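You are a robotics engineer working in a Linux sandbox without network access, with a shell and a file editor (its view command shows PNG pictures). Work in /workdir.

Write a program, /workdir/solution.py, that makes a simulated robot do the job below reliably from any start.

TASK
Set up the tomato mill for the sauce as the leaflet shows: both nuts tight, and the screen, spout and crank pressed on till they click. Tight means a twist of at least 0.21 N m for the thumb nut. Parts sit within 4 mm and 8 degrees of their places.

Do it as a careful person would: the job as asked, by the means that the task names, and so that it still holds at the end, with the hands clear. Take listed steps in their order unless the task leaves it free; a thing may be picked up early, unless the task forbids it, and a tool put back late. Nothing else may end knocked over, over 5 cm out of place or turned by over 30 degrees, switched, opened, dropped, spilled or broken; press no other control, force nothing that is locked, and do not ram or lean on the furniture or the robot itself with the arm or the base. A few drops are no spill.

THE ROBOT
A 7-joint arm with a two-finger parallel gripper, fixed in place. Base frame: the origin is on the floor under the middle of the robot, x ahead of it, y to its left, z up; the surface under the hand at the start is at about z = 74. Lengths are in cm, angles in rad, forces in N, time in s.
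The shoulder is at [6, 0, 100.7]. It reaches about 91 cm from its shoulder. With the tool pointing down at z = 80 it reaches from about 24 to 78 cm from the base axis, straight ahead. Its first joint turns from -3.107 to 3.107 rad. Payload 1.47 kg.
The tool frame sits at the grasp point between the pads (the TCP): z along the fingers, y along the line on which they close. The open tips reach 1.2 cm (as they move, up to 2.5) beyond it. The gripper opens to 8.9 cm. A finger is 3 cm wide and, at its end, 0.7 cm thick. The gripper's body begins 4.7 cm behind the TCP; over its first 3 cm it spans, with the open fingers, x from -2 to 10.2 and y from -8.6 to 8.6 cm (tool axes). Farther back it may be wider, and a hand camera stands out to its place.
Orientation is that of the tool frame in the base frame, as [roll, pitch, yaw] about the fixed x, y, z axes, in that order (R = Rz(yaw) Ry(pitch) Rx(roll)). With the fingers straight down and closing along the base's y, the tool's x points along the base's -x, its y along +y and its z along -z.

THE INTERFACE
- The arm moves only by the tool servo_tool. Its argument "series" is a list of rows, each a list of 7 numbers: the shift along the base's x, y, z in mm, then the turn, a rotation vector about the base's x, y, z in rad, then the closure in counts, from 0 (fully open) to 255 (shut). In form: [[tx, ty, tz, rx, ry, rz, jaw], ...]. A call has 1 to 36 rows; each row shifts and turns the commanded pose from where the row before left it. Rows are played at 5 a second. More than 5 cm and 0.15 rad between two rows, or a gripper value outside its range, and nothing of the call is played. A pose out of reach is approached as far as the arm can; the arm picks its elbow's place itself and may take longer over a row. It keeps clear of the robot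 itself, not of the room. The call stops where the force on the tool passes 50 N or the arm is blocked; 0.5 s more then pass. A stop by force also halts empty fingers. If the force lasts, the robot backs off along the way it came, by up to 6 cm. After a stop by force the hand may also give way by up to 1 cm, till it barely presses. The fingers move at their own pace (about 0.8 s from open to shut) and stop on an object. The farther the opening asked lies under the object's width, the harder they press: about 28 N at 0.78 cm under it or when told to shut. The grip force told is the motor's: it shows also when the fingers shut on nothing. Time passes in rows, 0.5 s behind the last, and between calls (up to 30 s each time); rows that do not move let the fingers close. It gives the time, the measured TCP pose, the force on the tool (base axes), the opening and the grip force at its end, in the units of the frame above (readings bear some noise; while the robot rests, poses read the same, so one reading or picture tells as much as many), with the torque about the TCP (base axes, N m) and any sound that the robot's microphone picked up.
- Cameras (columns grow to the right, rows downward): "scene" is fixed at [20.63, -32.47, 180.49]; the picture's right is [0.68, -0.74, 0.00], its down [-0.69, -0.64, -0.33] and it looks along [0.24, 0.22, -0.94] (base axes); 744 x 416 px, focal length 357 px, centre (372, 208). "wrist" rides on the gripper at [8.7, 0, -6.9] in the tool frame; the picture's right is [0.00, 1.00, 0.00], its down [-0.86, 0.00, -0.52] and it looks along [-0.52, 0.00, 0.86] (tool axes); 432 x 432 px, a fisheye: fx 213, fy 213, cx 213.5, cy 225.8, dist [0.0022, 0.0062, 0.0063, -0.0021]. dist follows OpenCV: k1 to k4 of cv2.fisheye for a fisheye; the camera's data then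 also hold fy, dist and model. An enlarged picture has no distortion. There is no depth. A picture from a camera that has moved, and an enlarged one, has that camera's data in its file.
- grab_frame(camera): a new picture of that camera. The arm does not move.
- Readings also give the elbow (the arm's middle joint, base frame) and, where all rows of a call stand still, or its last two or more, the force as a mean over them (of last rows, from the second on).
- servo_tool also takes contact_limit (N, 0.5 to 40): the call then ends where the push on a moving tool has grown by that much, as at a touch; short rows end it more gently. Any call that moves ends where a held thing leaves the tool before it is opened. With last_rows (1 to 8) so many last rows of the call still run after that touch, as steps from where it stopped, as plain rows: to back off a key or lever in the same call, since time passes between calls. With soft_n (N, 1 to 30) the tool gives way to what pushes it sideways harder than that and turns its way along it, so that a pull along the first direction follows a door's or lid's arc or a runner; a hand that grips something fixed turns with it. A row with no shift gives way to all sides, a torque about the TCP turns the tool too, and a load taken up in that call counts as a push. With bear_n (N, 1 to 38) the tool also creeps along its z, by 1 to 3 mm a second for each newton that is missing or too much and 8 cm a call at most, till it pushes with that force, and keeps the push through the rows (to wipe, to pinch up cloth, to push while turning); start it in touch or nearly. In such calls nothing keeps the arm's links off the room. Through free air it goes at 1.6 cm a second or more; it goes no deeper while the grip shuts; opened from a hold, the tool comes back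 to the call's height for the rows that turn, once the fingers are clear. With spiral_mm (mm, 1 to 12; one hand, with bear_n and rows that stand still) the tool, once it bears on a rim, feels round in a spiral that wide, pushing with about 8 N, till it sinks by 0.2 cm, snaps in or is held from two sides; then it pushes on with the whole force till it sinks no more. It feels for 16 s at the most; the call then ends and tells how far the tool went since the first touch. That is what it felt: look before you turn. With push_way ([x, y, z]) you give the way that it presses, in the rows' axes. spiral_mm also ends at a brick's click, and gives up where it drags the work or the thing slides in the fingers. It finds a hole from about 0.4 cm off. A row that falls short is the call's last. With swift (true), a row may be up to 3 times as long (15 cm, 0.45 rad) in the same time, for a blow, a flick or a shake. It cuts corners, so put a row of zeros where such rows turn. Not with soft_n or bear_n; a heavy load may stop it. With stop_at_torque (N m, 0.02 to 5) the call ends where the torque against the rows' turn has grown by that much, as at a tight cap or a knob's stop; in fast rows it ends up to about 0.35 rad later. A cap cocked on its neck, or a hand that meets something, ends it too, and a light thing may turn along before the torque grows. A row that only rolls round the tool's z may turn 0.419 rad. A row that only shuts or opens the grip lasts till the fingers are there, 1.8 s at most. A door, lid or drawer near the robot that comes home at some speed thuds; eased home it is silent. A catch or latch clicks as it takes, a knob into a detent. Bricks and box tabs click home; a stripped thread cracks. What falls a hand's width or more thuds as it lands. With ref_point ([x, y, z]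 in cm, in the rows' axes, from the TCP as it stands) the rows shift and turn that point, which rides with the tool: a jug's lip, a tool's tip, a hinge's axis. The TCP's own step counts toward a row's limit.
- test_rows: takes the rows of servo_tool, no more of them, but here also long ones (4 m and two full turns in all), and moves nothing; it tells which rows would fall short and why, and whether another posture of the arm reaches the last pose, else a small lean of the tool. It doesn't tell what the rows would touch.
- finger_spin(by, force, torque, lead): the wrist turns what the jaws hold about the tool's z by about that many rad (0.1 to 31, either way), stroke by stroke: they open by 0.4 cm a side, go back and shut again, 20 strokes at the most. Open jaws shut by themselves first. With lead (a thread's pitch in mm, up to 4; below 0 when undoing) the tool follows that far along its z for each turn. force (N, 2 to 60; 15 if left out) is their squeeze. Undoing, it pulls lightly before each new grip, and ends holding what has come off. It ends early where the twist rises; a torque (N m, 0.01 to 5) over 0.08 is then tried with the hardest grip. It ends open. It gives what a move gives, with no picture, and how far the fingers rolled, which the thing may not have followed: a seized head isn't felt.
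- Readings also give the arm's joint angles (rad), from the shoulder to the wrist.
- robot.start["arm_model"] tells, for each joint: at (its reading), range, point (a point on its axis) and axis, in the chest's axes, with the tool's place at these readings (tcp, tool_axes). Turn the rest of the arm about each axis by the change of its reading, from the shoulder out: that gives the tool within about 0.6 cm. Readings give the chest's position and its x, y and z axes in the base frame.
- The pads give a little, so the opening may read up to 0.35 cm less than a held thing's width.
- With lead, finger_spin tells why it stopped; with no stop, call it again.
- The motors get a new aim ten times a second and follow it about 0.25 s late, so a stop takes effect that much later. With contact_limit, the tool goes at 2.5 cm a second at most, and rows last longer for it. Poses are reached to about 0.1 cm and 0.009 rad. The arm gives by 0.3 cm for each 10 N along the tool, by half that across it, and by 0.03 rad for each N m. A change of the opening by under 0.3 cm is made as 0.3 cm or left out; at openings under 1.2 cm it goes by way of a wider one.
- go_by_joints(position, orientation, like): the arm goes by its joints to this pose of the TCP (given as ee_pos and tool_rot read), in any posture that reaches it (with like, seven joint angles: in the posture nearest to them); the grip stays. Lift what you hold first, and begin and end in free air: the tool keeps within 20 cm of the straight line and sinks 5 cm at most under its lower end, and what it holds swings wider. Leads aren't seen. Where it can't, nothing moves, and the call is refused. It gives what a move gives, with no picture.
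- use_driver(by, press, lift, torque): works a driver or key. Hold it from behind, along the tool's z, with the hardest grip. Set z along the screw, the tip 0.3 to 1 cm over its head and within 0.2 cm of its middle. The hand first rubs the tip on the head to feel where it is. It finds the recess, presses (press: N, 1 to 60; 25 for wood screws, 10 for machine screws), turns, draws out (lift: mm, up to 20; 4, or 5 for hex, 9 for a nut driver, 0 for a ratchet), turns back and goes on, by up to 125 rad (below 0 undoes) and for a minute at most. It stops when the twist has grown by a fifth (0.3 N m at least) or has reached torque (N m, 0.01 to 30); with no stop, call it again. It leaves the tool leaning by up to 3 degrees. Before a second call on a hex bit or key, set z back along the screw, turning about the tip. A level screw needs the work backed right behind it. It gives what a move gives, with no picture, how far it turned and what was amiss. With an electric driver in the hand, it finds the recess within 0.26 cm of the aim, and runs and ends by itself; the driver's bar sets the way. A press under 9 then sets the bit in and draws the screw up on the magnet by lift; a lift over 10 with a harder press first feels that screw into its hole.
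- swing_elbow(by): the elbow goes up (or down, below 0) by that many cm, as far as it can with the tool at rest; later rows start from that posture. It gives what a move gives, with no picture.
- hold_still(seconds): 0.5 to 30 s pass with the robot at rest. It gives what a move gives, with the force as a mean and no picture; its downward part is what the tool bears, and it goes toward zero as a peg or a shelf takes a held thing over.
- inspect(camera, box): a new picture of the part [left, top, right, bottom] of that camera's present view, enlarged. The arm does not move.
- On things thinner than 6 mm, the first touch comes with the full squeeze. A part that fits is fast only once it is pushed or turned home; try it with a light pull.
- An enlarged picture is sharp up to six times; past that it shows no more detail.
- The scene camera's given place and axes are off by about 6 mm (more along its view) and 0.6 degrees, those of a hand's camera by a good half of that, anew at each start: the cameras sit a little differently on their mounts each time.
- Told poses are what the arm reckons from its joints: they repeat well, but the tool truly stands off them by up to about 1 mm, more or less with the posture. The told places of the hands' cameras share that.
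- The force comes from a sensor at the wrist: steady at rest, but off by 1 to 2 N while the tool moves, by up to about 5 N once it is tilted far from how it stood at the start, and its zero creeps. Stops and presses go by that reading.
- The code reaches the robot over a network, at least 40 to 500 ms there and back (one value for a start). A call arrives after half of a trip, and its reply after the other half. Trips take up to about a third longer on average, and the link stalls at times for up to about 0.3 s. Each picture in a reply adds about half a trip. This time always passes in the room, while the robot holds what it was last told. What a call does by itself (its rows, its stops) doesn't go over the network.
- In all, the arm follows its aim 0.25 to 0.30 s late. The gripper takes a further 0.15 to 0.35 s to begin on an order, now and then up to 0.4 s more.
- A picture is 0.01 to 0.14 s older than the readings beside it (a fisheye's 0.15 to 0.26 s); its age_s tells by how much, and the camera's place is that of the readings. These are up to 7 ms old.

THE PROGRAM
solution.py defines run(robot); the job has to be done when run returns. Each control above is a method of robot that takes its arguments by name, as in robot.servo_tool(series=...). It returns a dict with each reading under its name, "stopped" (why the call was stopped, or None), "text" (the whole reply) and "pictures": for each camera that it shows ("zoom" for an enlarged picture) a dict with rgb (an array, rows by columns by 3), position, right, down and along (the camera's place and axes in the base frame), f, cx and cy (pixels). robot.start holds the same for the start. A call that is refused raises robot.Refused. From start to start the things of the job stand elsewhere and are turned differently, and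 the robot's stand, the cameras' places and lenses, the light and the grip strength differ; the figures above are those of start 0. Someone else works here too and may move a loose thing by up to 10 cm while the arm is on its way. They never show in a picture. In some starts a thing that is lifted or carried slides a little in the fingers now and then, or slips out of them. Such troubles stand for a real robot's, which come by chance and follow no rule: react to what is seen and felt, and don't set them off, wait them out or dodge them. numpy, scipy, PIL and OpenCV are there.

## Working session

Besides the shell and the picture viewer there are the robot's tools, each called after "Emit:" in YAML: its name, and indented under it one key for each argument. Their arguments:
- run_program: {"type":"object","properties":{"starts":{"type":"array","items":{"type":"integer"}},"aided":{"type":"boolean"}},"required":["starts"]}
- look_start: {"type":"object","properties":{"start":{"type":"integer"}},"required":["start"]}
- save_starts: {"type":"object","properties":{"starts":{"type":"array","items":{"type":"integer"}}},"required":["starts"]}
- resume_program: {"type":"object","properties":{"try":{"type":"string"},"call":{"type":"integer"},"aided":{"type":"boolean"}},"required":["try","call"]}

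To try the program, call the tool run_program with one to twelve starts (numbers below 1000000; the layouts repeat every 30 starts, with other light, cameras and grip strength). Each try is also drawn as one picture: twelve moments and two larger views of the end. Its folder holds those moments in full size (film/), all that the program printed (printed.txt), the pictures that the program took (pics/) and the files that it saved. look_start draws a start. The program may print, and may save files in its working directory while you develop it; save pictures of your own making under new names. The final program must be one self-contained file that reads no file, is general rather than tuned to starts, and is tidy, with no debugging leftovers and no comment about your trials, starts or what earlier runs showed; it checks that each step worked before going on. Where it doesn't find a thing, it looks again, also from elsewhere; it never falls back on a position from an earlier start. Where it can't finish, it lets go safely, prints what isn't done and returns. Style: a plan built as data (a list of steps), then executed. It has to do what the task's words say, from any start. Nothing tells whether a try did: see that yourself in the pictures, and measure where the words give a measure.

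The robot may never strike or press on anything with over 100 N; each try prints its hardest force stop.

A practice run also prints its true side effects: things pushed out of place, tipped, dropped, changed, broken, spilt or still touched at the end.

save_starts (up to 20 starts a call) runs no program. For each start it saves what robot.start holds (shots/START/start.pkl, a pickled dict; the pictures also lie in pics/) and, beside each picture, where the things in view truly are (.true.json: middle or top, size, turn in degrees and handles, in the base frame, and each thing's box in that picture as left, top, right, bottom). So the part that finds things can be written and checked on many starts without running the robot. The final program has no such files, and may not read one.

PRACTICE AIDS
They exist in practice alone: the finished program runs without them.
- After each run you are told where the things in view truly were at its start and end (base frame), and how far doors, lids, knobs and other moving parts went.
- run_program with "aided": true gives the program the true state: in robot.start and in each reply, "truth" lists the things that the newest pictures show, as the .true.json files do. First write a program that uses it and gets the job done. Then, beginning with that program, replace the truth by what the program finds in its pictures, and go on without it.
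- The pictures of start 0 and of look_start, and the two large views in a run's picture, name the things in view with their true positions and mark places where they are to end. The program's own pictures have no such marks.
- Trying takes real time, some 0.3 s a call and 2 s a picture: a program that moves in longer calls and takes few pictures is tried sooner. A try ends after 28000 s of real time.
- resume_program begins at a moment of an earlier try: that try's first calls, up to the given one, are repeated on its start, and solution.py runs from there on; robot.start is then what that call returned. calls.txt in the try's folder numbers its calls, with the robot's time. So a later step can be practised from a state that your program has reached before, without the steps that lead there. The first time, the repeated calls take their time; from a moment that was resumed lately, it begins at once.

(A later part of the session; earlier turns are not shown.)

```bash
cd /workdir/dev; ls; wc -l src/*; cat src/0_head.py src/1_geom.py src/2_models.py
```

```text
F1.pkl
F2.pkl
F3.pkl
build.py
col.py
e1.py
e2.py
e3.py
f1.py
f2.py
f3.py
f4.py
fitd.py
geom.py
lg
lib0.py
models.py
mont.py
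resid.py
show.py
sol.py
src
t1.py
t2.py
t3.py
t4.py
t5.py
t6.py
t7.py
t8.py
tri.py
x1.py
x2.py
x3.py
   17 src/0_head.py
  186 src/1_geom.py
  137 src/2_models.py
  302 src/3_see.py
  166 src/4_arm.py
  102 src/5_bench.py
  115 src/6_survey.py
   92 src/7_grip.py
  281 src/8_work.py
  101 src/9_dbg.py
 1499 total
"""Sets up the tomato mill as its leaflet shows.

Every part is found by matching a model of its edges to pictures from the hand camera, gripped,
measured again in the fingers, brought to its seat under a force limit and checked there.
Lengths are in cm, angles in rad, forces in N. A pose is a 4 x 4 matrix.
"""
from copy import copy
from dataclasses import dataclass, field
from itertools import product

import cv2
import numpy as np
from scipy.spatial import cKDTree
from scipy.spatial.transform import Rotation

EX, EY, EZ = np.eye(3)
TABLE = 74.0
# ---------------------------------------------------------------- geometry

def unit(v):
    v = np.asarray(v, float)
    return v / np.linalg.norm(v, axis=-1, keepdims=True)


def cross(a, b):
    return np.array([a[1] * b[2] - a[2] * b[1], a[2] * b[0] - a[0] * b[2], a[0] * b[1] - a[1] * b[0]])


def across(axis):
    u = unit(cross(axis, (0.3, 0.5, 0.8)))
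    return u, cross(axis, u)


def turn(vector):
    return cv2.Rodrigues(np.array(vector, float))[0]


def turn_of(matrix):
    return Rotation.from_matrix(matrix).as_rotvec()


def wrap(angle):
    return (angle + np.pi) % (2 * np.pi) - np.pi


def frame(place=(0, 0, 0), axes=None):
    pose = np.eye(4)
    pose[:3, 3] = place
    if axes is not None:
        pose[:3, :3] = axes
    return pose


def upright(x, y, z, yaw=0.0):
    return frame((x, y, z), turn(EZ * yaw))


def inverse(pose):
    return frame(-pose[:3, :3].T @ pose[:3, 3], pose[:3, :3].T)


def carry(pose, points):
    return np.asarray(points, float) @ pose[:3, :3].T + pose[:3, 3]


def shifted(pose, shift):
    return frame(pose[:3, 3] + shift, pose[:3, :3])


def heading(pose):
    return np.arctan2(pose[1, 0], pose[0, 0])


def twist(step):
    return frame(step[:3], turn(step[3:]))


def twist_of(pose):
    return np.r_[pose[:3, 3], turn_of(pose[:3, :3])]


class Shape:
    """A body of turned surfaces and blocks, which knows the edges that it shows to an eye."""

    def __init__(self):
        self.cones, self.blocks, self.rims, self.flanks, self.bars, self.curves = [], [], [], [], [], []

    def lathe(self, origin, axis, profile):
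        """Profile rows: (along, radius, marks); 'o' draws the circle, '-' the flank to the next row."""
        origin, axis = np.array(origin, float), np.array(axis, float)
        for i, (t, r, marks) in enumerate(profile):
            if "o" in marks:
                self.rims.append((origin + t * axis, axis, r))
            if i + 1 < len(profile):
                cone = (origin, axis, t, r, *profile[i + 1][:2])
                self.cones.append(cone)
                if "-" in marks:
                    self.flanks.append(cone)
        return self

    def block(self, low, high, faces=""):
        """Faces whose borders are drawn: X, Y, Z for the high side, x, y, z for the low one."""
        ends = np.array([low, high], float)
        self.blocks.append(ends)
        for face in faces:
            k = "xyz".index(face.lower())
            corners = np.empty((4, 3))
            corners[:, k] = ends[int(face.isupper()), k]
            corners[:, (k + 1) % 3] = ends[[0, 1, 1, 0], (k + 1) % 3]
            corners[:, (k + 2) % 3] = ends[[0, 0, 1, 1], (k + 2) % 3]
            self.bars += [(corners[i], corners[i - 1]) for i in range(4)]
        return self

    @property
    def length(self):
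        """Of all its edges together."""
        return (sum(2 * np.pi * r for _, _, r in self.rims) + sum(2 * abs(cone[4] - cone[2]) for cone in self.flanks)
                + sum(np.linalg.norm(b - a) for a, b in self.bars) + sum(length for _, length in self.curves))

    def skin(self, gap=0.4):
        """Points all over the surface."""
        def steps(a, b):
            return np.linspace(a, b, int(abs(b - a) / gap) + 2)

        points = []
        for origin, axis, t0, r0, t1, r1 in self.cones:
            u, v = across(axis)
            for s in np.linspace(0, 1, int(np.hypot(t1 - t0, r1 - r0) / gap) + 2):
                r = r0 + s * (r1 - r0)
                a = np.linspace(0, 2 * np.pi, int(2 * np.pi * r / gap) + 3)[1:, None]
                points.append(origin + (t0 + s * (t1 - t0)) * axis + r * (np.cos(a) * u + np.sin(a) * v))
        for low, high in self.blocks:
            grid = np.stack(np.meshgrid(*map(steps, low, high)), -1).reshape(-1, 3)
            points.append(grid[((grid == low) | (grid == high)).any(1)])
        return np.vstack(points)

    def edges(self, eye, gap):
        """Points on the edges that the body itself leaves in view, and their tangents."""
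        points, tangents, nudges = [], [], []

        def spread(length, least):
            count = max(least, int(length / gap))
            return (np.arange(count)[:, None] + 0.5) / count

        def line(a, b, nudge):
            s = spread(np.linalg.norm(b - a), 2)
            points.append(a + s * (b - a))
            tangents.append(unit(b - a) + 0 * s)
            nudges.append(nudge + 0 * s)

        for centre, axis, r in self.rims:
            u, v = across(axis)
            a = 2 * np.pi * spread(2 * np.pi * r, 10)
            points.append(centre + r * (np.cos(a) * u + np.sin(a) * v))
            tangents.append(np.cos(a) * v - np.sin(a) * u)
            nudges.append(0 * points[-1])
        for origin, axis, t0, r0, t1, r1 in self.flanks:
            height = (eye - origin) @ axis
            out = eye - origin - height * axis
            away = np.linalg.norm(out) + 1e-6
            cos = (r0 + (r1 - r0) / (t1 - t0) * (height - t0)) / away
            for side in (-1, 1):
                c = np.clip(cos, -1, 1)
                radial = (c * out + side * np.sqrt(1 - c * c) * cross(axis, out)) / away
                nudge = radial * (0.04 if abs(cos) < 1 else -0.3)
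                line(origin + t0 * axis + r0 * radial, origin + t1 * axis + r1 * radial, nudge)
        for a, b in self.bars:
            line(a, b, np.zeros(3))
        for curve, length in self.curves:
            s = spread(length, 12)[:, 0]
            points.append(curve(s))
            tangents.append(unit(curve(s + 1e-4) - points[-1]))
            nudges.append(0 * points[-1])
        points, tangents = np.vstack(points), np.vstack(tangents)
        seen = ~self.hides(points + np.vstack(nudges), eye)
        return points[seen], tangents[seen]

    def hides(self, points, eye, margin=0.0):
        """Which of the points this body hides from the eye."""
        far = np.linalg.norm(eye - points, axis=1)
        way = (eye - points) / far[:, None]
        hidden = np.zeros(len(points), bool)
        with np.errstate(divide="ignore", invalid="ignore"):
            for low, high in self.blocks:
                a, b = (low - margin - points) / way, (high + margin - points) / way
                enter, leave = np.minimum(a, b).max(1), np.maximum(a, b).min(1)
                hidden |= (leave - np.maximum(enter, 0) > 0.03) & (enter < far)
            for origin, axis, t0, r0, t1, r1 in self.cones:
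                h, dh = (points - origin) @ axis, way @ axis
                p, d = points - origin - np.outer(h, axis), way - np.outer(dh, axis)
                if abs(t1 - t0) < 1e-6:
                    s = (t0 - h) / dh
                    r = np.linalg.norm(p + s[:, None] * d, axis=1)
                    hidden |= (s > 0.03) & (s < far) & (r > min(r0, r1)) & (r < max(r0, r1) + margin)
                    continue
                slope = (r1 - r0) / (t1 - t0)
                r, dr = r0 + margin + slope * (h - t0), slope * dh
                a, b, c = (d * d).sum(1) - dr * dr, (p * d).sum(1) - r * dr, (p * p).sum(1) - r * r
                root = np.sqrt(b * b - a * c)
                for s in ((-b - root) / a, (root - b) / a):
                    t = h + s * dh
                    hidden |= (s > 0.03) & (s < far) & (t > min(t0, t1)) & (t < max(t0, t1))
        return hidden
# ---------------------------------------------------------------- the things
# Parts that go on the mill's axis have x along it, toward the bowls. The others have z up.

ORIGIN = (0, 0, 0)


def base_shape():
    shape = Shape().block((-4.97, -6.17, 0), (22.76, 6.17, 1.19), "Z").block((-2.29, -7.29, 8.4), (2.29, 7.29, 9.0), "Z")
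    shape.lathe(ORIGIN, EZ, [(1.2, 3.05, ""), (1.45, 3.05, "o"), (2.4, 1.73, "-"), (8.4, 1.73, "")])
    for side in (-1, 1):
        shape.lathe((0, 5.8 * side, 0), EZ, [(9.0, 0.28, "-"), (10.97, 0.28, "o"), (10.97, 0, "")])
        for x in (-3.8, 21.6):
            shape.lathe((x, 5.0 * side, 0), EZ, [(1.2, 0.39, ""), (1.5, 0.39, "o"), (1.5, 0, "")])
    for x, r in ((8.7, 4.28), (18.3, 2.56)):
        shape.lathe((x, 0, 0), EZ, [(1.2, r + 0.42, ""), (1.7, r + 0.42, ""), (1.7, r, ""), (1.21, r, "o")])
    return shape


def housing_shape():
    shape = Shape().block((-2.38, -7.39, -3.5), (2.38, 7.39, -2.92), "Z")
    for side in (-1, 1):
        shape.lathe((0, 5.8 * side, 0), EZ, [(-2.91, 0.38, "o")])
    shape.lathe(ORIGIN, EX, [(-4.4, 0.6, ""), (-6.2, 0.6, ""), (-6.2, 1.29, "o-"), (-4.4, 1.29, ""), (-4.4, 2.9, "o-"),
                             (4.0, 2.9, "o"), (4.0, 2.6, "o"), (3.6, 2.42, ""), (-3.9, 2.42, ""), (-3.9, 0.6, "")])
    return shape.lathe(ORIGIN, EZ, [(1.6, 2.4, "-"), (5.2, 2.4, "o"), (5.2, 2.11, "o"), (2.0, 2.11, "")])


def worm_shape():
    def flight(offset):
        def curve(s):
            t, a = 0.6 + 14.4 * s, 14.4 * np.pi * s
            r = np.interp(t, (7.24, 15.4), (2.33, 1.04))
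            return np.column_stack([t + offset, r * np.cos(a), r * np.sin(a)])
        return curve, 80

    shape = Shape().lathe(ORIGIN, EX, [(-6.6, 0, ""), (-6.6, 0.4, "o"), (-6.45, 0.5, "-"), (0, 0.5, ""), (0, 2.33, "o"),
                                       (0.3, 2.33, "o"), (0.3, 2.2, ""), (7.24, 2.2, ""), (15.4, 0.9, ""),
                                       (15.4, 0.84, "-"), (16.4, 0.61, "o"), (16.4, 0, "")])
    shape.curves += [flight(-0.13), flight(0.13)]
    return shape


def crank_shape():
    shape = Shape().block((-1.8, -0.7, -7.47), (-1.36, 0.7, -1.0), "yY")
    shape.lathe(ORIGIN, EX, [(-1.4, 0, ""), (-1.4, 0.55, ""), (-0.2, 0.55, ""), (0, 0.73, "o"), (0, 1.2, "o-"),
                             (-2.0, 1.2, "o"), (-2.0, 0, "")])
    return shape.lathe((0, 0, -7), EX, [(-1.8, 0.8, ""), (-2.4, 1.1, "-"), (-7.0, 1.1, ""), (-7.6, 0.8, "o"), (-7.6, 0, "")])


def pot_shape(r):
    return Shape().lathe(ORIGIN, EZ, [(0, 0, ""), (0, r - 0.52, "o-"), (1.6, r, "-"), (4.96, r, "o"), (4.96, r - 0.3, "o"),
                                      (1.6, r - 0.3, ""), (0.3, r - 0.8, ""), (0.3, 0, "")])


def holder_shape(length, breadth, cradles):
    shape = Shape().block((-length / 2, -breadth / 2, 0), (length / 2, breadth / 2, 0.65), "Z")
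    for x, y, thick, wide, top in cradles:
        shape.block((x - thick / 2, y - wide / 2, 0.65), (x + thick / 2, y + wide / 2, top))
    return shape


SHAPES = {
    "base": base_shape(),
    "housing": housing_shape(),
    "worm": worm_shape(),
    "crank": crank_shape(),
    "bowl": pot_shape(4.5),
    "cup": pot_shape(2.8),
    "screen": Shape().lathe(ORIGIN, EX, [(10.8, 1.1, ""), (1.5, 2.5, ""), (1.5, 2.95, ""), (0, 3.07, "o"), (0, 3.4, "o-"),
                                         (1.6, 3.4, "o"), (1.6, 2.77, "-"), (10.8, 1.4, "o-"), (12.4, 1.39, "o"),
                                         (12.4, 1.08, "o"), (10.8, 1.08, "")]),
    "spout": Shape().lathe(ORIGIN, EX, [(1.5, 1.0, ""), (1.5, 1.42, ""), (0, 1.53, "o"), (0, 1.8, "o"), (0.3, 1.8, "o-"),
                                        (0.9, 1.8, "o-"), (4.2, 1.8, "o"), (4.2, 1.0, ""), (1.5, 1.0, "")]),
    "bush": Shape().lathe(ORIGIN, EX, [(-0.55, 0.58, ""), (-0.75, 0.74, "o"), (-0.75, 1.1, "o-"), (0.75, 1.1, "o"),
                                       (0.75, 0.74, "o"), (0.55, 0.58, ""), (-0.55, 0.58, "")]),
    "hopper": Shape().lathe(ORIGIN, EZ, [(0, 1.68, "o"), (0, 2.0, ""), (1.6, 2.0, ""), (1.6, 2.6, ""), (5.55, 6.0, "o-"),
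                                         (7.4, 6.0, "o"), (7.4, 5.64, "o"), (5.6, 5.64, ""), (1.8, 2.3, ""),
                                         (1.8, 1.68, "o"), (0, 1.68, "")]),
    "pusher": Shape().lathe(ORIGIN, EZ, [(0, 0, ""), (0, 1.43, "o-"), (2.4, 1.43, ""), (2.4, 2.1, "o"), (3.0, 2.1, "o"),
                                         (3.0, 1.19, "-"), (10.3, 1.22, ""), (10.82, 0.9, "o"), (10.82, 0, "")]),
    "nut": Shape().lathe(ORIGIN, EZ, [(0, 0.33, ""), (0, 1.2, ""), (0.5, 1.2, ""), (0.5, 1.3, ""), (1.6, 1.3, ""),
                                      (2.0, 1.2, "o"), (2.0, 0.325, "o"), (0, 0.33, "")]),
    "rack": holder_shape(25, 15.9, [(-9.4, 4.55, 0.8, 1.8, 4.72), (0.6, 4.55, 0.8, 5.1, 3.75), (-10.7, -3.95, 0.8, 6.6, 3.2),
                                    (0.1, -3.95, 0.8, 3.3, 4.25), (5.2, -3.95, 0.8, 4.1, 4.03), (8.2, -3.95, 0.8, 4.1, 4.03)]),
    "rest": holder_shape(17, 10, [(6.2, 0, 1.2, 2.8, 2.4), (0.6, 3.5, 1.2, 3.0, 2.4), (-1.6, -3.5, 0.9, 2.8, 2.4),
                                  (-5.2, -3.5, 0.9, 2.8, 2.4)]),
    "leaflet": Shape().block((-21, 0, -0.2), (21, 30.5, 0), "Z"),
}
SKINS = {kind: shape.skin(1.0 if kind == "leaflet" else 0.4) for kind, shape in SHAPES.items()}
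LEAFLET = frame((7, 21, 0), turn(EX * 1.055))

# Where parts lie on their holders.
CRADLED = {
    "rack": {"worm": frame((-5.4, 4.55, 4.98), turn(EX * 2.17)), "screen": frame((-11.5, -3.95, 5.1), turn(EY * 0.012)),
             "spout": frame((4.6, -3.95, 5.0))},
    "rest": {"crank": frame((1.4, 3.5, 3.05), turn(EX * -1.56)), "bush": frame((6.2, 0, 2.98))},
}


# ---------------------------------------------------------------- the hand

WIDEST = 8.88


def tip_reach(width):
    """How far the fingertips stand beyond the TCP; they swing on links."""
    return np.sqrt(5.5 ** 2 - (width / 2 - 0.89) ** 2) - 3.0


def hand_shape(width):
    tip, half = tip_reach(width), width / 2
    shape = Shape().block((-2, -5.3, -10), (2, 5.3, -4.7)).block((-4.5, -5.3, -24), (4.5, 5.3, -10))
    shape.block((-5.2, -1.7, -10.8), (-2, 1.7, -6.8))
    for side in (-1, 1):
        for x, inner, outer, back, front in ((1.5, 0, 0.75, 4.0, 0), (0.9, 0.3, 1.4, 4.0, 1.2), (0.9, 0.3, 2.3, 5.5, 2.8),
                                             (1.1, 0.3, 3.5, 7.5, 4.5), (1.1, 0, 4.6, 11, 6.5)):
            ys = sorted((side * (half + inner), side * (half + outer)))
            shape.block((-x, ys[0], tip - back), (x, ys[1], tip - front))
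    return shape


CAMERA_BLOCKS = [np.array([(7.0, -1.8, -10.5), (10.6, 1.8, -5.8)]), np.array([(2, -1.8, -14), (12.5, 1.8, -7.7)])]


def hand_room(tool, width, cloud, most=3.0):
    """The least distance from the hand and its camera to the points or the table."""
    blocks = np.array(hand_shape(width).blocks + CAMERA_BLOCKS)
    middle, half = blocks.mean(1), (blocks[:, 1] - blocks[:, 0]) / 2
    room = (carry(tool, middle)[:, 2] - half @ abs(tool[2, :3])).min() - TABLE
    points = carry(inverse(tool), cloud)
    points = points[((points > blocks[:, 0].min(0) - most) & (points < blocks[:, 1].max(0) + most)).all(1)]
    for m, h in zip(middle, half):
        out = abs(points - m) - h
        out = out[out.max(1) < most]
        if len(out):
            room = min(room, (np.linalg.norm(np.maximum(out, 0), axis=1) + np.minimum(out.max(1), 0)).min())
    return min(room, most)
```

```bash
cd /workdir/dev; cat src/3_see.py src/4_arm.py
```

```text
# ---------------------------------------------------------------- seeing

class Picture:
    """A picture with its camera's pose; `hand` is the hand's shape and pose."""

    def __init__(self, data, pose, hand):
        self.rgb = data["rgb"].astype(np.float32)
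        self.pose = pose
        self.focus = np.array([data["f"], data.get("fy", data["f"])])
        self.centre = np.array([data["cx"], data["cy"]])
        self.dist = data.get("dist") if data.get("model") == "fisheye" else None
        self.size = np.array(self.rgb.shape[1::-1])
        self.hand = hand
        self.cache = {}

    @property
    def eye(self):
        return self.pose[:3, 3]

    def project(self, points):
        """Pixels of points in the base frame; those behind the camera land far outside."""
        local = (points - self.eye) @ self.pose[:3, :3]
        flat = local[..., :2] / np.maximum(local[..., 2:], 1e-3)
        if self.dist is not None:
            r = np.maximum(np.linalg.norm(flat, axis=-1, keepdims=True), 1e-9)
            angle = np.arctan(r)
            flat = flat / r * angle * np.polyval([*self.dist[::-1], 1], angle ** 2)
        return flat * self.focus + self.centre

    def holds(self, pixels, margin=3):
        return ((pixels > margin) & (pixels < self.size - 1 - margin)).all(-1)

    def shows(self, points):
        """Whole pixels (rows, columns) of far points, and which of them are in view beside the hand."""
        if "free" not in self.cache:
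            free = np.ones(self.rgb.shape[:2], np.uint8)
            shape, tool = self.hand
            for low, high in shape.blocks:
                corners = carry(tool, list(product(*np.linspace(low - 0.1, high + 0.1, 5).T)))
                corners = corners[(corners - self.eye) @ self.pose[:3, 2] > 1]
                if len(corners):
                    cv2.fillConvexPoly(free, cv2.convexHull(self.project(corners).astype(np.int32)), 0)
            v, u = np.indices(free.shape)
            lit = self.dist is None or np.hypot(u - self.centre[0], v - self.centre[1]) < 1.1 * self.focus[0]
            self.cache["free"] = (free > 0) & lit
        pixels = self.project(points)
        inside = self.holds(pixels)
        u, v = np.moveaxis(np.round(pixels * inside[..., None]).astype(int), -1, 0)
        return v, u, inside & self.cache["free"][v, u]

    def scale(self, point):
        """Pixels to the cm near that point."""
        u, v = across(unit(point - self.eye))
        a, b = self.project(point + 0.01 * np.array([u, v])) - self.project(point)
        return 100 * np.sqrt(abs(a[0] * b[1] - a[1] * b[0]))

    def blurred(self, sigma):
        key = "blur", round(max(sigma, 0.7) * 3) / 3
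        if key not in self.cache:
            self.cache[key] = cv2.GaussianBlur(self.rgb, (0, 0), key[1])
        return self.cache[key]

    def edge_map(self, sigma):
        """For eight directions, how surely an edge runs across that direction near each pixel."""
        key = "edges", round(2 * np.log2(max(sigma, 0.7))) / 2
        if key not in self.cache:
            sigma = 2 ** key[1]
            image = self.blurred(0.6 * sigma)
            gx, gy = (cv2.Sobel(image, -1, *d, ksize=1) * max(1, 0.5 * sigma) / 2 for d in ((1, 0), (0, 1)))
            light = image.mean(2) + 25
            maps = np.array([contrast(gx * np.cos(a) + gy * np.sin(a)) / light for a in np.arange(8) * np.pi / 8])
            maps = sureness(np.maximum(maps - 1.5 * np.roll(maps, 4, 0), 0)).astype(np.float32)
            self.cache[key] = np.array([cv2.GaussianBlur(m, (0, 0), 0.5 * sigma) - 0.6 * cv2.GaussianBlur(m, (0, 0), 4 * sigma)
                                        for m in maps])
        return self.cache[key]

    def outline(self, bodies, gap, screens=(), hand=True):
        """The edge points of (kind, pose) bodies that nothing hides, and their normals in the picture."""
        points, tangents = [], []
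        for body in bodies:
            kind, pose = body
            p, t = SHAPES[kind].edges(carry(inverse(pose), self.eye), gap)
            p, t = carry(pose, p), t @ pose[:3, :3].T
            covers = [(SHAPES[other[0]], other[1], 0.0) for other in (*bodies, *screens) if other is not body]
            seen = np.ones(len(p), bool)
            for shape, place, margin in covers + [(*self.hand, 0.1)] * hand:
                back = inverse(place)
                seen[seen] = ~shape.hides(carry(back, p[seen]), carry(back, self.eye), margin)
            points.append(p[seen])
            tangents.append(t[seen])
        points, tangents = np.vstack(points), np.vstack(tangents)
        along = unit(self.project(points + 0.01 * tangents) - self.project(points) + 1e-9)
        return points, along[:, ::-1] * (-1, 1)

    def edge_offsets(self, pixels, normals, reach):
        """The four strongest edges along each normal: how far off they lie and how sure they are."""
        image = self.blurred(reach / 12)
        steps = np.arange(-np.ceil(reach) - 1, np.ceil(reach) + 1.1, 0.5)
        strip = 0
        for side in (-2, 0, 2):
            at = ((pixels + side * normals[:, ::-1] * (1, -1))[:, None] + steps[:, None] * normals[:, None]).astype(np.float32)
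            strip = strip + cv2.remap(image, at, None, cv2.INTER_LINEAR, borderMode=cv2.BORDER_REPLICATE) / 3
        slope = contrast(strip[:, 2:] - strip[:, :-2])
        before, here, after = slope[:, :-2], slope[:, 1:-1], slope[:, 2:]
        peak = (here > before) & (here >= after)
        offsets = steps[2:-2] + peak * 0.25 * (after - before) / np.maximum(2 * here - before - after, 1e-6)
        strength = peak * here / (strip[:, 2:-2].mean(2) + 25)
        best = np.argsort(-strength, 1)[:, :4]
        return np.take_along_axis(offsets, best, 1), sureness(np.take_along_axis(strength, best, 1))


def contrast(change):
    """The size of a change of colour, with hue counting more than brightness."""
    grey = change.mean(-1)
    return np.sqrt(grey ** 2 + 6 * ((change - grey[..., None]) ** 2).mean(-1))


def sureness(strength):
    return strength ** 2 / (strength ** 2 + 0.04 ** 2)


@dataclass
class Match:
    """A fitted pose, the share of its edges that were met, and the camera's correction."""
    pose: np.ndarray
    share: float
    fix: np.ndarray = field(default_factory=lambda: np.eye(4))


def fit(members, pose, pictures, slack, pivot=None, reaches=(0.3, 0.15, 0.08), screens=(), camera_slack=None):
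    """Moves a rigid group of (kind, pose in the group) until its edges lie on those of the pictures.

    `slack` tells how far it may shift along and turn about the axes of `pivot`; with `camera_slack`
    the camera's mounting is fitted too.
    """
    pivot = frame(pose[:3, 3]) if pivot is None else pivot
    slack = np.r_[slack, np.zeros(6) if camera_slack is None else camera_slack]
    free = np.flatnonzero(slack)
    lenses = [picture.pose for picture in pictures]
    x, share = np.zeros(12), 0.0

    def moved(step):
        return pivot @ twist(step[:6]) @ inverse(pivot)

    for reach in reaches:
        rows, offsets, weights, widths, trust = [], [], [], [], []
        bodies = [(kind, moved(x) @ pose @ place) for kind, place in members]
        for picture, lens in zip(pictures, lenses):
            picture.pose = lens @ twist(x[6:])
            scale = picture.scale(pivot[:3, 3])
            points, normals = picture.outline(bodies, max(5 / scale, 0.1), screens)
            pixels = picture.project(points)
            inside = picture.holds(pixels)
            if inside.sum() < 8:
                continue
            points, normals, pixels = points[inside], normals[inside], pixels[inside]
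            motions = [(pivot if k < 6 else picture.pose, np.eye(6)[k % 6] * (1e-4 if k < 6 else -1e-4))
                       for k in free]
            rows.append(np.column_stack([((picture.project(carry(f @ twist(d) @ inverse(f), points)) - pixels) * normals).sum(1)
                                         for f, d in motions]) / 1e-4)
            width = np.clip(reach * scale, 2.5, 30)
            o, w = picture.edge_offsets(pixels, normals, width)
            offsets.append(o)
            weights.append(w)
            widths.append(np.full((len(o), 1), width))
            trust.append(np.full((len(o), 1), min(1.0, 16 / len(o)) / max(0.5, 0.02 * scale) ** 2))
        if not rows:
            break
        rows, offsets, weights, widths, trust = map(np.vstack, (rows, offsets, weights, widths, trust))
        step, prior = np.zeros(len(free)), 1 / slack[free] ** 2
        for narrow in (0.6, 0.5, 0.4, 0.3, 0.3, 0.25):
            sigma = np.maximum(widths * narrow, 0.9)
            belief = weights * np.exp(-0.5 * ((offsets - (rows @ step)[:, None]) / sigma) ** 2)
            share = belief.max(1).mean()
            belief *= trust / (belief.sum(1, keepdims=True) + 0.15)
            step = np.linalg.solve(rows.T @ (rows * belief.sum(1, keepdims=True)) + np.diag(prior),
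                                   rows.T @ (belief * offsets).sum(1) - prior * x[free])
        x[free] += step
    for picture, lens in zip(pictures, lenses):
        picture.pose = lens
    return Match(moved(x) @ pose, share, twist(x[6:]))


def scan(members, poses, shifts, pictures, grain, screens=(), count=90):
    """Edge scores, rows for the poses of a group and columns for shifts of them."""
    scores = np.zeros((len(poses), len(shifts)))
    middle = shifts.mean(0)
    length = sum(SHAPES[kind].length for kind, _ in members)
    for i, pose in enumerate(poses):
        total, seen = 0.0, 0.0
        bodies = [(kind, shifted(pose, middle) @ place) for kind, place in members]
        for picture in pictures:
            points, normals = picture.outline(bodies, length / count / 1.6, screens, hand=False)
            bins = np.round(np.arctan2(normals[:, 1], normals[:, 0]) * 8 / np.pi).astype(int) % 8
            v, u, inside = picture.shows(points + (shifts - middle)[:, None])
            total = total + (picture.edge_map(grain * picture.scale(bodies[0][1][:3, 3]))[bins, v, u] * inside).sum(1)
            seen = seen + inside.sum(1)
        scores[i] = total / np.maximum(seen, 0.5 * count)
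    return scores


def patch(centre, radius, step):
    """Level shifts on a grid that fill a disc."""
    line = np.arange(-(radius // step), radius // step + 1) * step
    grid = np.stack(np.meshgrid(line, line, [0.0]), -1).reshape(-1, 3)
    return grid[np.linalg.norm(grid, axis=1) <= radius + 1e-6] + (centre[0], centre[1], 0)


def spun(pose, angle, about=None):
    """The pose turned round the vertical through its origin or through that point."""
    pivot = frame(pose[:3, 3] if about is None else about)
    return pivot @ upright(0, 0, 0, angle) @ inverse(pivot) @ pose


def tints(picture):
    """Log brightness, red over green and green over blue, all measured against the table top."""
    if "tints" not in picture.cache:
        log = np.log(picture.blurred(1.0) + 6)
        values = np.dstack([log.mean(2), log[..., 0] - log[..., 1], log[..., 1] - log[..., 2]])
        top = patch(picture.eye, 45, 1.5) + TABLE * EZ
        v, u, inside = picture.shows(top[np.hypot(top[:, 0], top[:, 1]) > 42])
        sample = values[v[inside], u[inside]] if inside.sum() > 30 else values.reshape(-1, 3)
        warm = sample[:, 1] + sample[:, 2]
        picture.cache["tints"] = values - np.median(sample[(warm >= np.percentile(warm, 40)) & (warm <= np.percentile(warm, 85))], 0)
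    return picture.cache["tints"]


TINTS = {
    "white": lambda light, red, yellow: (light > 0.0) & (red + yellow < -0.25),
    "grey": lambda light, red, yellow: (light > -0.7) & (red + yellow < -0.2),
    "black": lambda light, red, yellow: (light < -0.15) & (red + yellow < -0.2),
    "beech": lambda light, red, yellow: (light > -0.1) & (red < -0.02) & (yellow > -0.2),
    "red": lambda light, red, yellow: red > 0.3,
}


def tinted(pictures, points, tint):
    """For each point, the share of its views that show the tint."""
    hits, views = 0.0, 0.0
    for picture in pictures:
        v, u, inside = picture.shows(points)
        hits = hits + (TINTS[tint](*np.moveaxis(tints(picture)[v, u], -1, 0)) & inside)
        views = views + inside
    return hits / np.maximum(views, 1)


def ring(r, z, count=6):
    a = np.arange(count) * 2 * np.pi / count
    return np.column_stack([r * np.cos(a), r * np.sin(a), np.full(count, z)])


@dataclass
class Look:
    """How to search for a thing on the table: its tint at some of its points, and the search's grain."""
    tint: str
    spots: np.ndarray
    grain: float
    yaws: int = 1
    middle: tuple = ORIGIN
    height: float = 0.0
    share: float = 0.45


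LOOKS = {
    "base": Look("white", np.array([(x, y, 1.2) for x in (8, 13, 19) for y in (-4, 0, 4)]), 0.7, 90, (9, 0, 0)),
    "housing": Look("grey", np.array([(x, y, -2.9) for x in (-1.5, 1.5) for y in (-6.6, -5, 5, 6.6)]), 0.4, 60, height=3.5),
    "rack": Look("red", np.array([(x, 4.55, 5.5) for x in (-4, -2, 0, 2, 4, 6)]), 0.6, 90),
    "rest": Look("beech", np.array([(x, y, 0.65) for x, y in ((-7, 3), (-4, 3), (-4, 0.5), (4, 3), (4, -3), (7, -3), (7, 3))]), 0.5, 72),
    "bowl": Look("grey", ring(2.0, 4.9), 0.3),
    "cup": Look("grey", ring(1.2, 4.9), 0.25),
    "hopper": Look("white", ring(4.0, 7.0), 0.3),
    "pusher": Look("beech", np.vstack([ring(1.6, 3.0), ring(0.4, 10.8, 3)]), 0.25),
    "nut": Look("black", ring(0.8, 2.0), 0.2),
}


def seek(kind, members, centre, radius, allowed, pictures, most=4):
    """The best distinct poses, with their scores, for a thing that stands at an allowed place round the centre."""
    look = LOOKS[kind]
    step, middle = 1.1 * look.grain, np.array(look.middle, float)
    line = np.arange(-(radius // step), radius // step + 1) * step
    grid = np.stack(np.meshgrid(line + centre[0], line + centre[1], [0.0], indexing="ij"), -1)[:, :, 0]
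    open_ground = allowed(grid)
    layers = {z: tinted(pictures, grid + (TABLE + look.height + z) * EZ, look.tint) for z in set(look.spots[:, 2])}
    tiles = np.add.outer(1000 * (np.arange(len(line)) // 22), np.arange(len(line)) // 22)
    leads = []
    for yaw in np.arange(look.yaws) * 2 * np.pi / look.yaws:
        stand = upright(0, 0, TABLE + look.height, yaw) @ frame(-middle)
        offsets = np.round(carry(stand, look.spots)[:, :2] / step).astype(int)
        colour = open_ground * np.mean([np.roll(layers[z], -offset, (0, 1)) for z, offset in zip(look.spots[:, 2], offsets)], 0)
        good = colour > 0.4
        leads += [(colour[chosen], stand, grid[chosen]) for chosen in (good & (tiles == tile) for tile in np.unique(tiles[good]))]
    found = []
    for colour, stand, places in leads:
        scores = scan(members, [stand], places, pictures, look.grain)[0] * (0.5 + 0.5 * colour)
        found.append((scores.max(), shifted(stand, places[scores.argmax()])))
    best = []
    for score, pose in sorted(found, key=lambda item: -item[0]):
        if len(best) < most and all(np.linalg.norm(carry(pose, middle) - carry(other, middle)) > 2
                                    or abs(wrap(heading(pose) - heading(other))) > 0.5 for _, other in best):
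            best.append((score, pose))
    return best
# ---------------------------------------------------------------- the arm

class Trouble(Exception):
    """Something did not go as planned."""


class Chain:
    """The arm's kinematics, for choosing postures and for seeing ahead where the tool will pass."""

    def __init__(self, start):
        model = start["arm_model"]
        chest = frame(start["chest position"], np.transpose(start["chest axes"]))
        self.zero = np.array(model["at"])
        self.low, self.high = np.transpose(model["range"])
        self.points = carry(chest, model["point"])
        self.axes = unit(model["axis"]) @ chest[:3, :3].T
        self.tool = chest @ frame(model["tcp"], Rotation.from_matrix(np.transpose(model["tool_axes"])).as_matrix())
        self.shoulder = self.points[0]

    def forward(self, joints):
        """The tool's pose, and a point and the direction of each joint's axis."""
        axes, place, lines = np.eye(3), np.zeros(3), []
        for point, axis, angle in zip(self.points, self.axes, joints - self.zero):
            lines.append((axes @ point + place, axes @ axis))
            axes = axes @ turn(axis * angle)
            place = lines[-1][0] - axes @ point
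        return (frame(place, axes) @ self.tool, *np.swapaxes(lines, 0, 1))

    def solve(self, goal, seed=None, swing=0.0):
        """A posture that reaches the goal with room to spare, or None. `swing` sets the elbow aside."""
        out = goal[:3, 3] - 15 * goal[:3, 2] - self.shoulder
        joints = np.array([np.arctan2(out[1], out[0]), 0, swing, 1.7, 0, 1.3, 0] if seed is None else seed, float)
        rest = swing if seed is None else seed[2]
        for i in range(40):
            pose, points, axes = self.forward(joints)
            error = np.r_[(goal[:3, 3] - pose[:3, 3]) / 30, cv2.Rodrigues(goal[:3, :3] @ pose[:3, :3].T)[0].ravel()]
            if i > 5 and np.linalg.norm(error) < 1e-3:
                joints[6] = wrap(joints[6])
                inside = ((joints > self.low + 0.15) & (joints < self.high - 0.15)).all()
                return joints if inside and joints[3] > 0.6 else None
            slopes = np.vstack([np.cross(axes, pose[:3, 3] - points).T / 30, axes.T])
            back = slopes.T @ np.linalg.inv(slopes @ slopes.T + 1e-3 * np.eye(6))
            wish = np.array([0, 0, rest - joints[2], 0, -0.2 * joints[4], 0, 0]) * (i < 8)
            step = back @ (error - slopes @ wish) + wish
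            joints += step / max(1, abs(step[:6]).max() / 0.5)
            joints[:6] = np.clip(joints[:6], self.low[:6], self.high[:6])
        return None

    def follow(self, goals):
        """Postures for poses that the tool is to pass on short straight ways, or None."""
        for swing in (0.0, 0.6, -0.6):
            postures = [self.solve(goals[0], swing=swing)]
            for goal in goals[1:]:
                if postures[-1] is not None:
                    postures.append(self.solve(goal, postures[-1]))
            if postures[-1] is not None and np.ptp(postures, axis=0).max() < 1.5:
                return postures
        return None


class Arm:
    """The robot's controls in terms of poses. `aim` is the commanded pose, `tool` the measured one."""

    def __init__(self, robot):
        self.robot, self.chain = robot, Chain(robot.start)
        self.counts, self.clicks = 0, 0
        self.aim = self.note(robot.start).copy()

    def note(self, reply):
        self.reply = reply
        self.tool = frame(reply["ee_pos"], Rotation.from_euler("xyz", reply["tool_rot"]).as_matrix())
        self.joints, self.width = np.array(reply["joint angles"]), reply["gripper_width"]
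        self.force, self.torque = np.array(reply["force"]), np.array(reply["torque"])
        self.clicks += "click" in reply["text"]
        return self.tool

    def play(self, rows, **limits):
        """Plays rows of (shift, turn) that all go one way; tells whether they ran to their end."""
        series = [[*map(float, 10 * row[:3]), *map(float, row[3:]), self.counts] for row in rows]
        self.note(self.robot.servo_tool(series=series, **limits))
        way = np.sum(rows, 0)
        if self.reply["stopped"] and "contact_limit" in limits:
            way = way * ((self.tool - self.aim)[:3, 3] @ way[:3]) / (way[:3] @ way[:3])
        self.aim = frame(self.aim[:3, 3] + way[:3], turn(way[3:]) @ self.aim[:3, :3])
        if set(limits) - {"contact_limit"} or (self.reply["stopped"] and not limits):
            self.aim = self.tool
        return not self.reply["stopped"]

    def line(self, goal, pace=2.0, **limits):
        """Goes straight to the goal, `pace` cm a row; tells whether it got there."""
        way = np.r_[goal[:3, 3] - self.aim[:3, 3], turn_of(goal[:3, :3] @ self.aim[:3, :3].T)]
        count = int(max(np.linalg.norm(way[:3]) / pace, np.linalg.norm(way[3:]) / 0.1)) + 1
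        return all(self.play([way / count] * min(36, count - done), **limits) for done in range(0, count, 36))

    def set_jaws(self, width):
        """The opening for the next rows."""
        self.counts = int(np.clip(round((WIDEST - width) / 0.035), 0, 255))

    def jaws(self, width):
        self.set_jaws(width)
        self.play([np.zeros(6)])

    def strokes(self, count, angle, opening, torque):
        """Opens, rolls back, shuts and rolls on, `count` times; tells whether the twist stayed under the limit."""
        series = []
        for width, rows, roll in ((opening, 3, -angle), (0, 4, angle)) * count:
            self.set_jaws(width)
            series += [[0.0] * 6 + [self.counts]] + [[0, 0, 0, *map(float, self.aim[:3, 2] * roll / rows), self.counts]] * rows
        self.note(self.robot.servo_tool(series=series, stop_at_torque=torque))
        if self.reply["stopped"]:
            self.aim = self.tool
        return not self.reply["stopped"]

    def swing(self, goal, posture):
        """Goes by the joints, in shorter legs where that is refused; tells whether it got there."""
        axes = goal[:3, :3]
        angles = np.arctan2(axes[2, 1], axes[2, 2]), -np.arcsin(np.clip(axes[2, 0], -1, 1)), heading(goal)
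        try:
            self.note(self.robot.go_by_joints(position=goal[:3, 3].tolist(), orientation=list(map(float, angles)),
                                              like=posture.tolist()))
        except self.robot.Refused:
            if abs(posture - self.joints).max() < 0.3:
                return self.line(goal)
            halfway = (self.joints + posture) / 2
            return self.swing(self.chain.forward(halfway)[0], halfway) and self.swing(goal, posture)
        self.aim = self.tool if self.reply["stopped"] else goal
        return not self.reply["stopped"]

    def rest(self):
        self.note(self.robot.hold_still(seconds=0.5))


class Camera:
    """The camera on the hand. Its place is reckoned from the tool's, so that eye and hand share their errors.
    `fix` is how its true mounting differs from the told one."""

    def __init__(self, arm):
        self.arm, self.fix = arm, np.eye(4)
        first = arm.robot.start["pictures"]["wrist"]
        self.told = inverse(arm.tool) @ frame(first["position"], np.column_stack([first["right"], first["down"], first["along"]]))
        self.lens = self.developed(first)

    @property
    def mount(self):
        return self.told @ self.fix

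    def developed(self, data):
        return Picture(data, self.arm.tool @ self.mount, (hand_shape(self.arm.width), self.arm.tool))

    def wide(self):
        reply = self.arm.robot.grab_frame(camera="wrist")
        self.arm.note(reply)
        return self.developed(reply["pictures"]["wrist"])

    def zoom(self, points, margin=0.6):
        """An enlarged picture of the points and of `margin` cm round them."""
        view = copy(self.lens)
        view.pose = self.arm.tool @ self.mount
        pixels = np.clip(view.project(points), 0, view.size)
        low, high = pixels.min(0), pixels.max(0)
        half = np.clip((high - low).max() / 2 + margin * view.scale(points.mean(0)), view.size[0] / 12, 0.4 * view.size[0])
        middle = np.clip((low + high) / 2, half, view.size - half)
        box = [int(v) for v in (*(middle - half), *(middle + half))]
        reply = self.arm.robot.inspect(camera="wrist", box=box)
        self.arm.note(reply)
        return self.developed(reply["pictures"]["zoom"])
```

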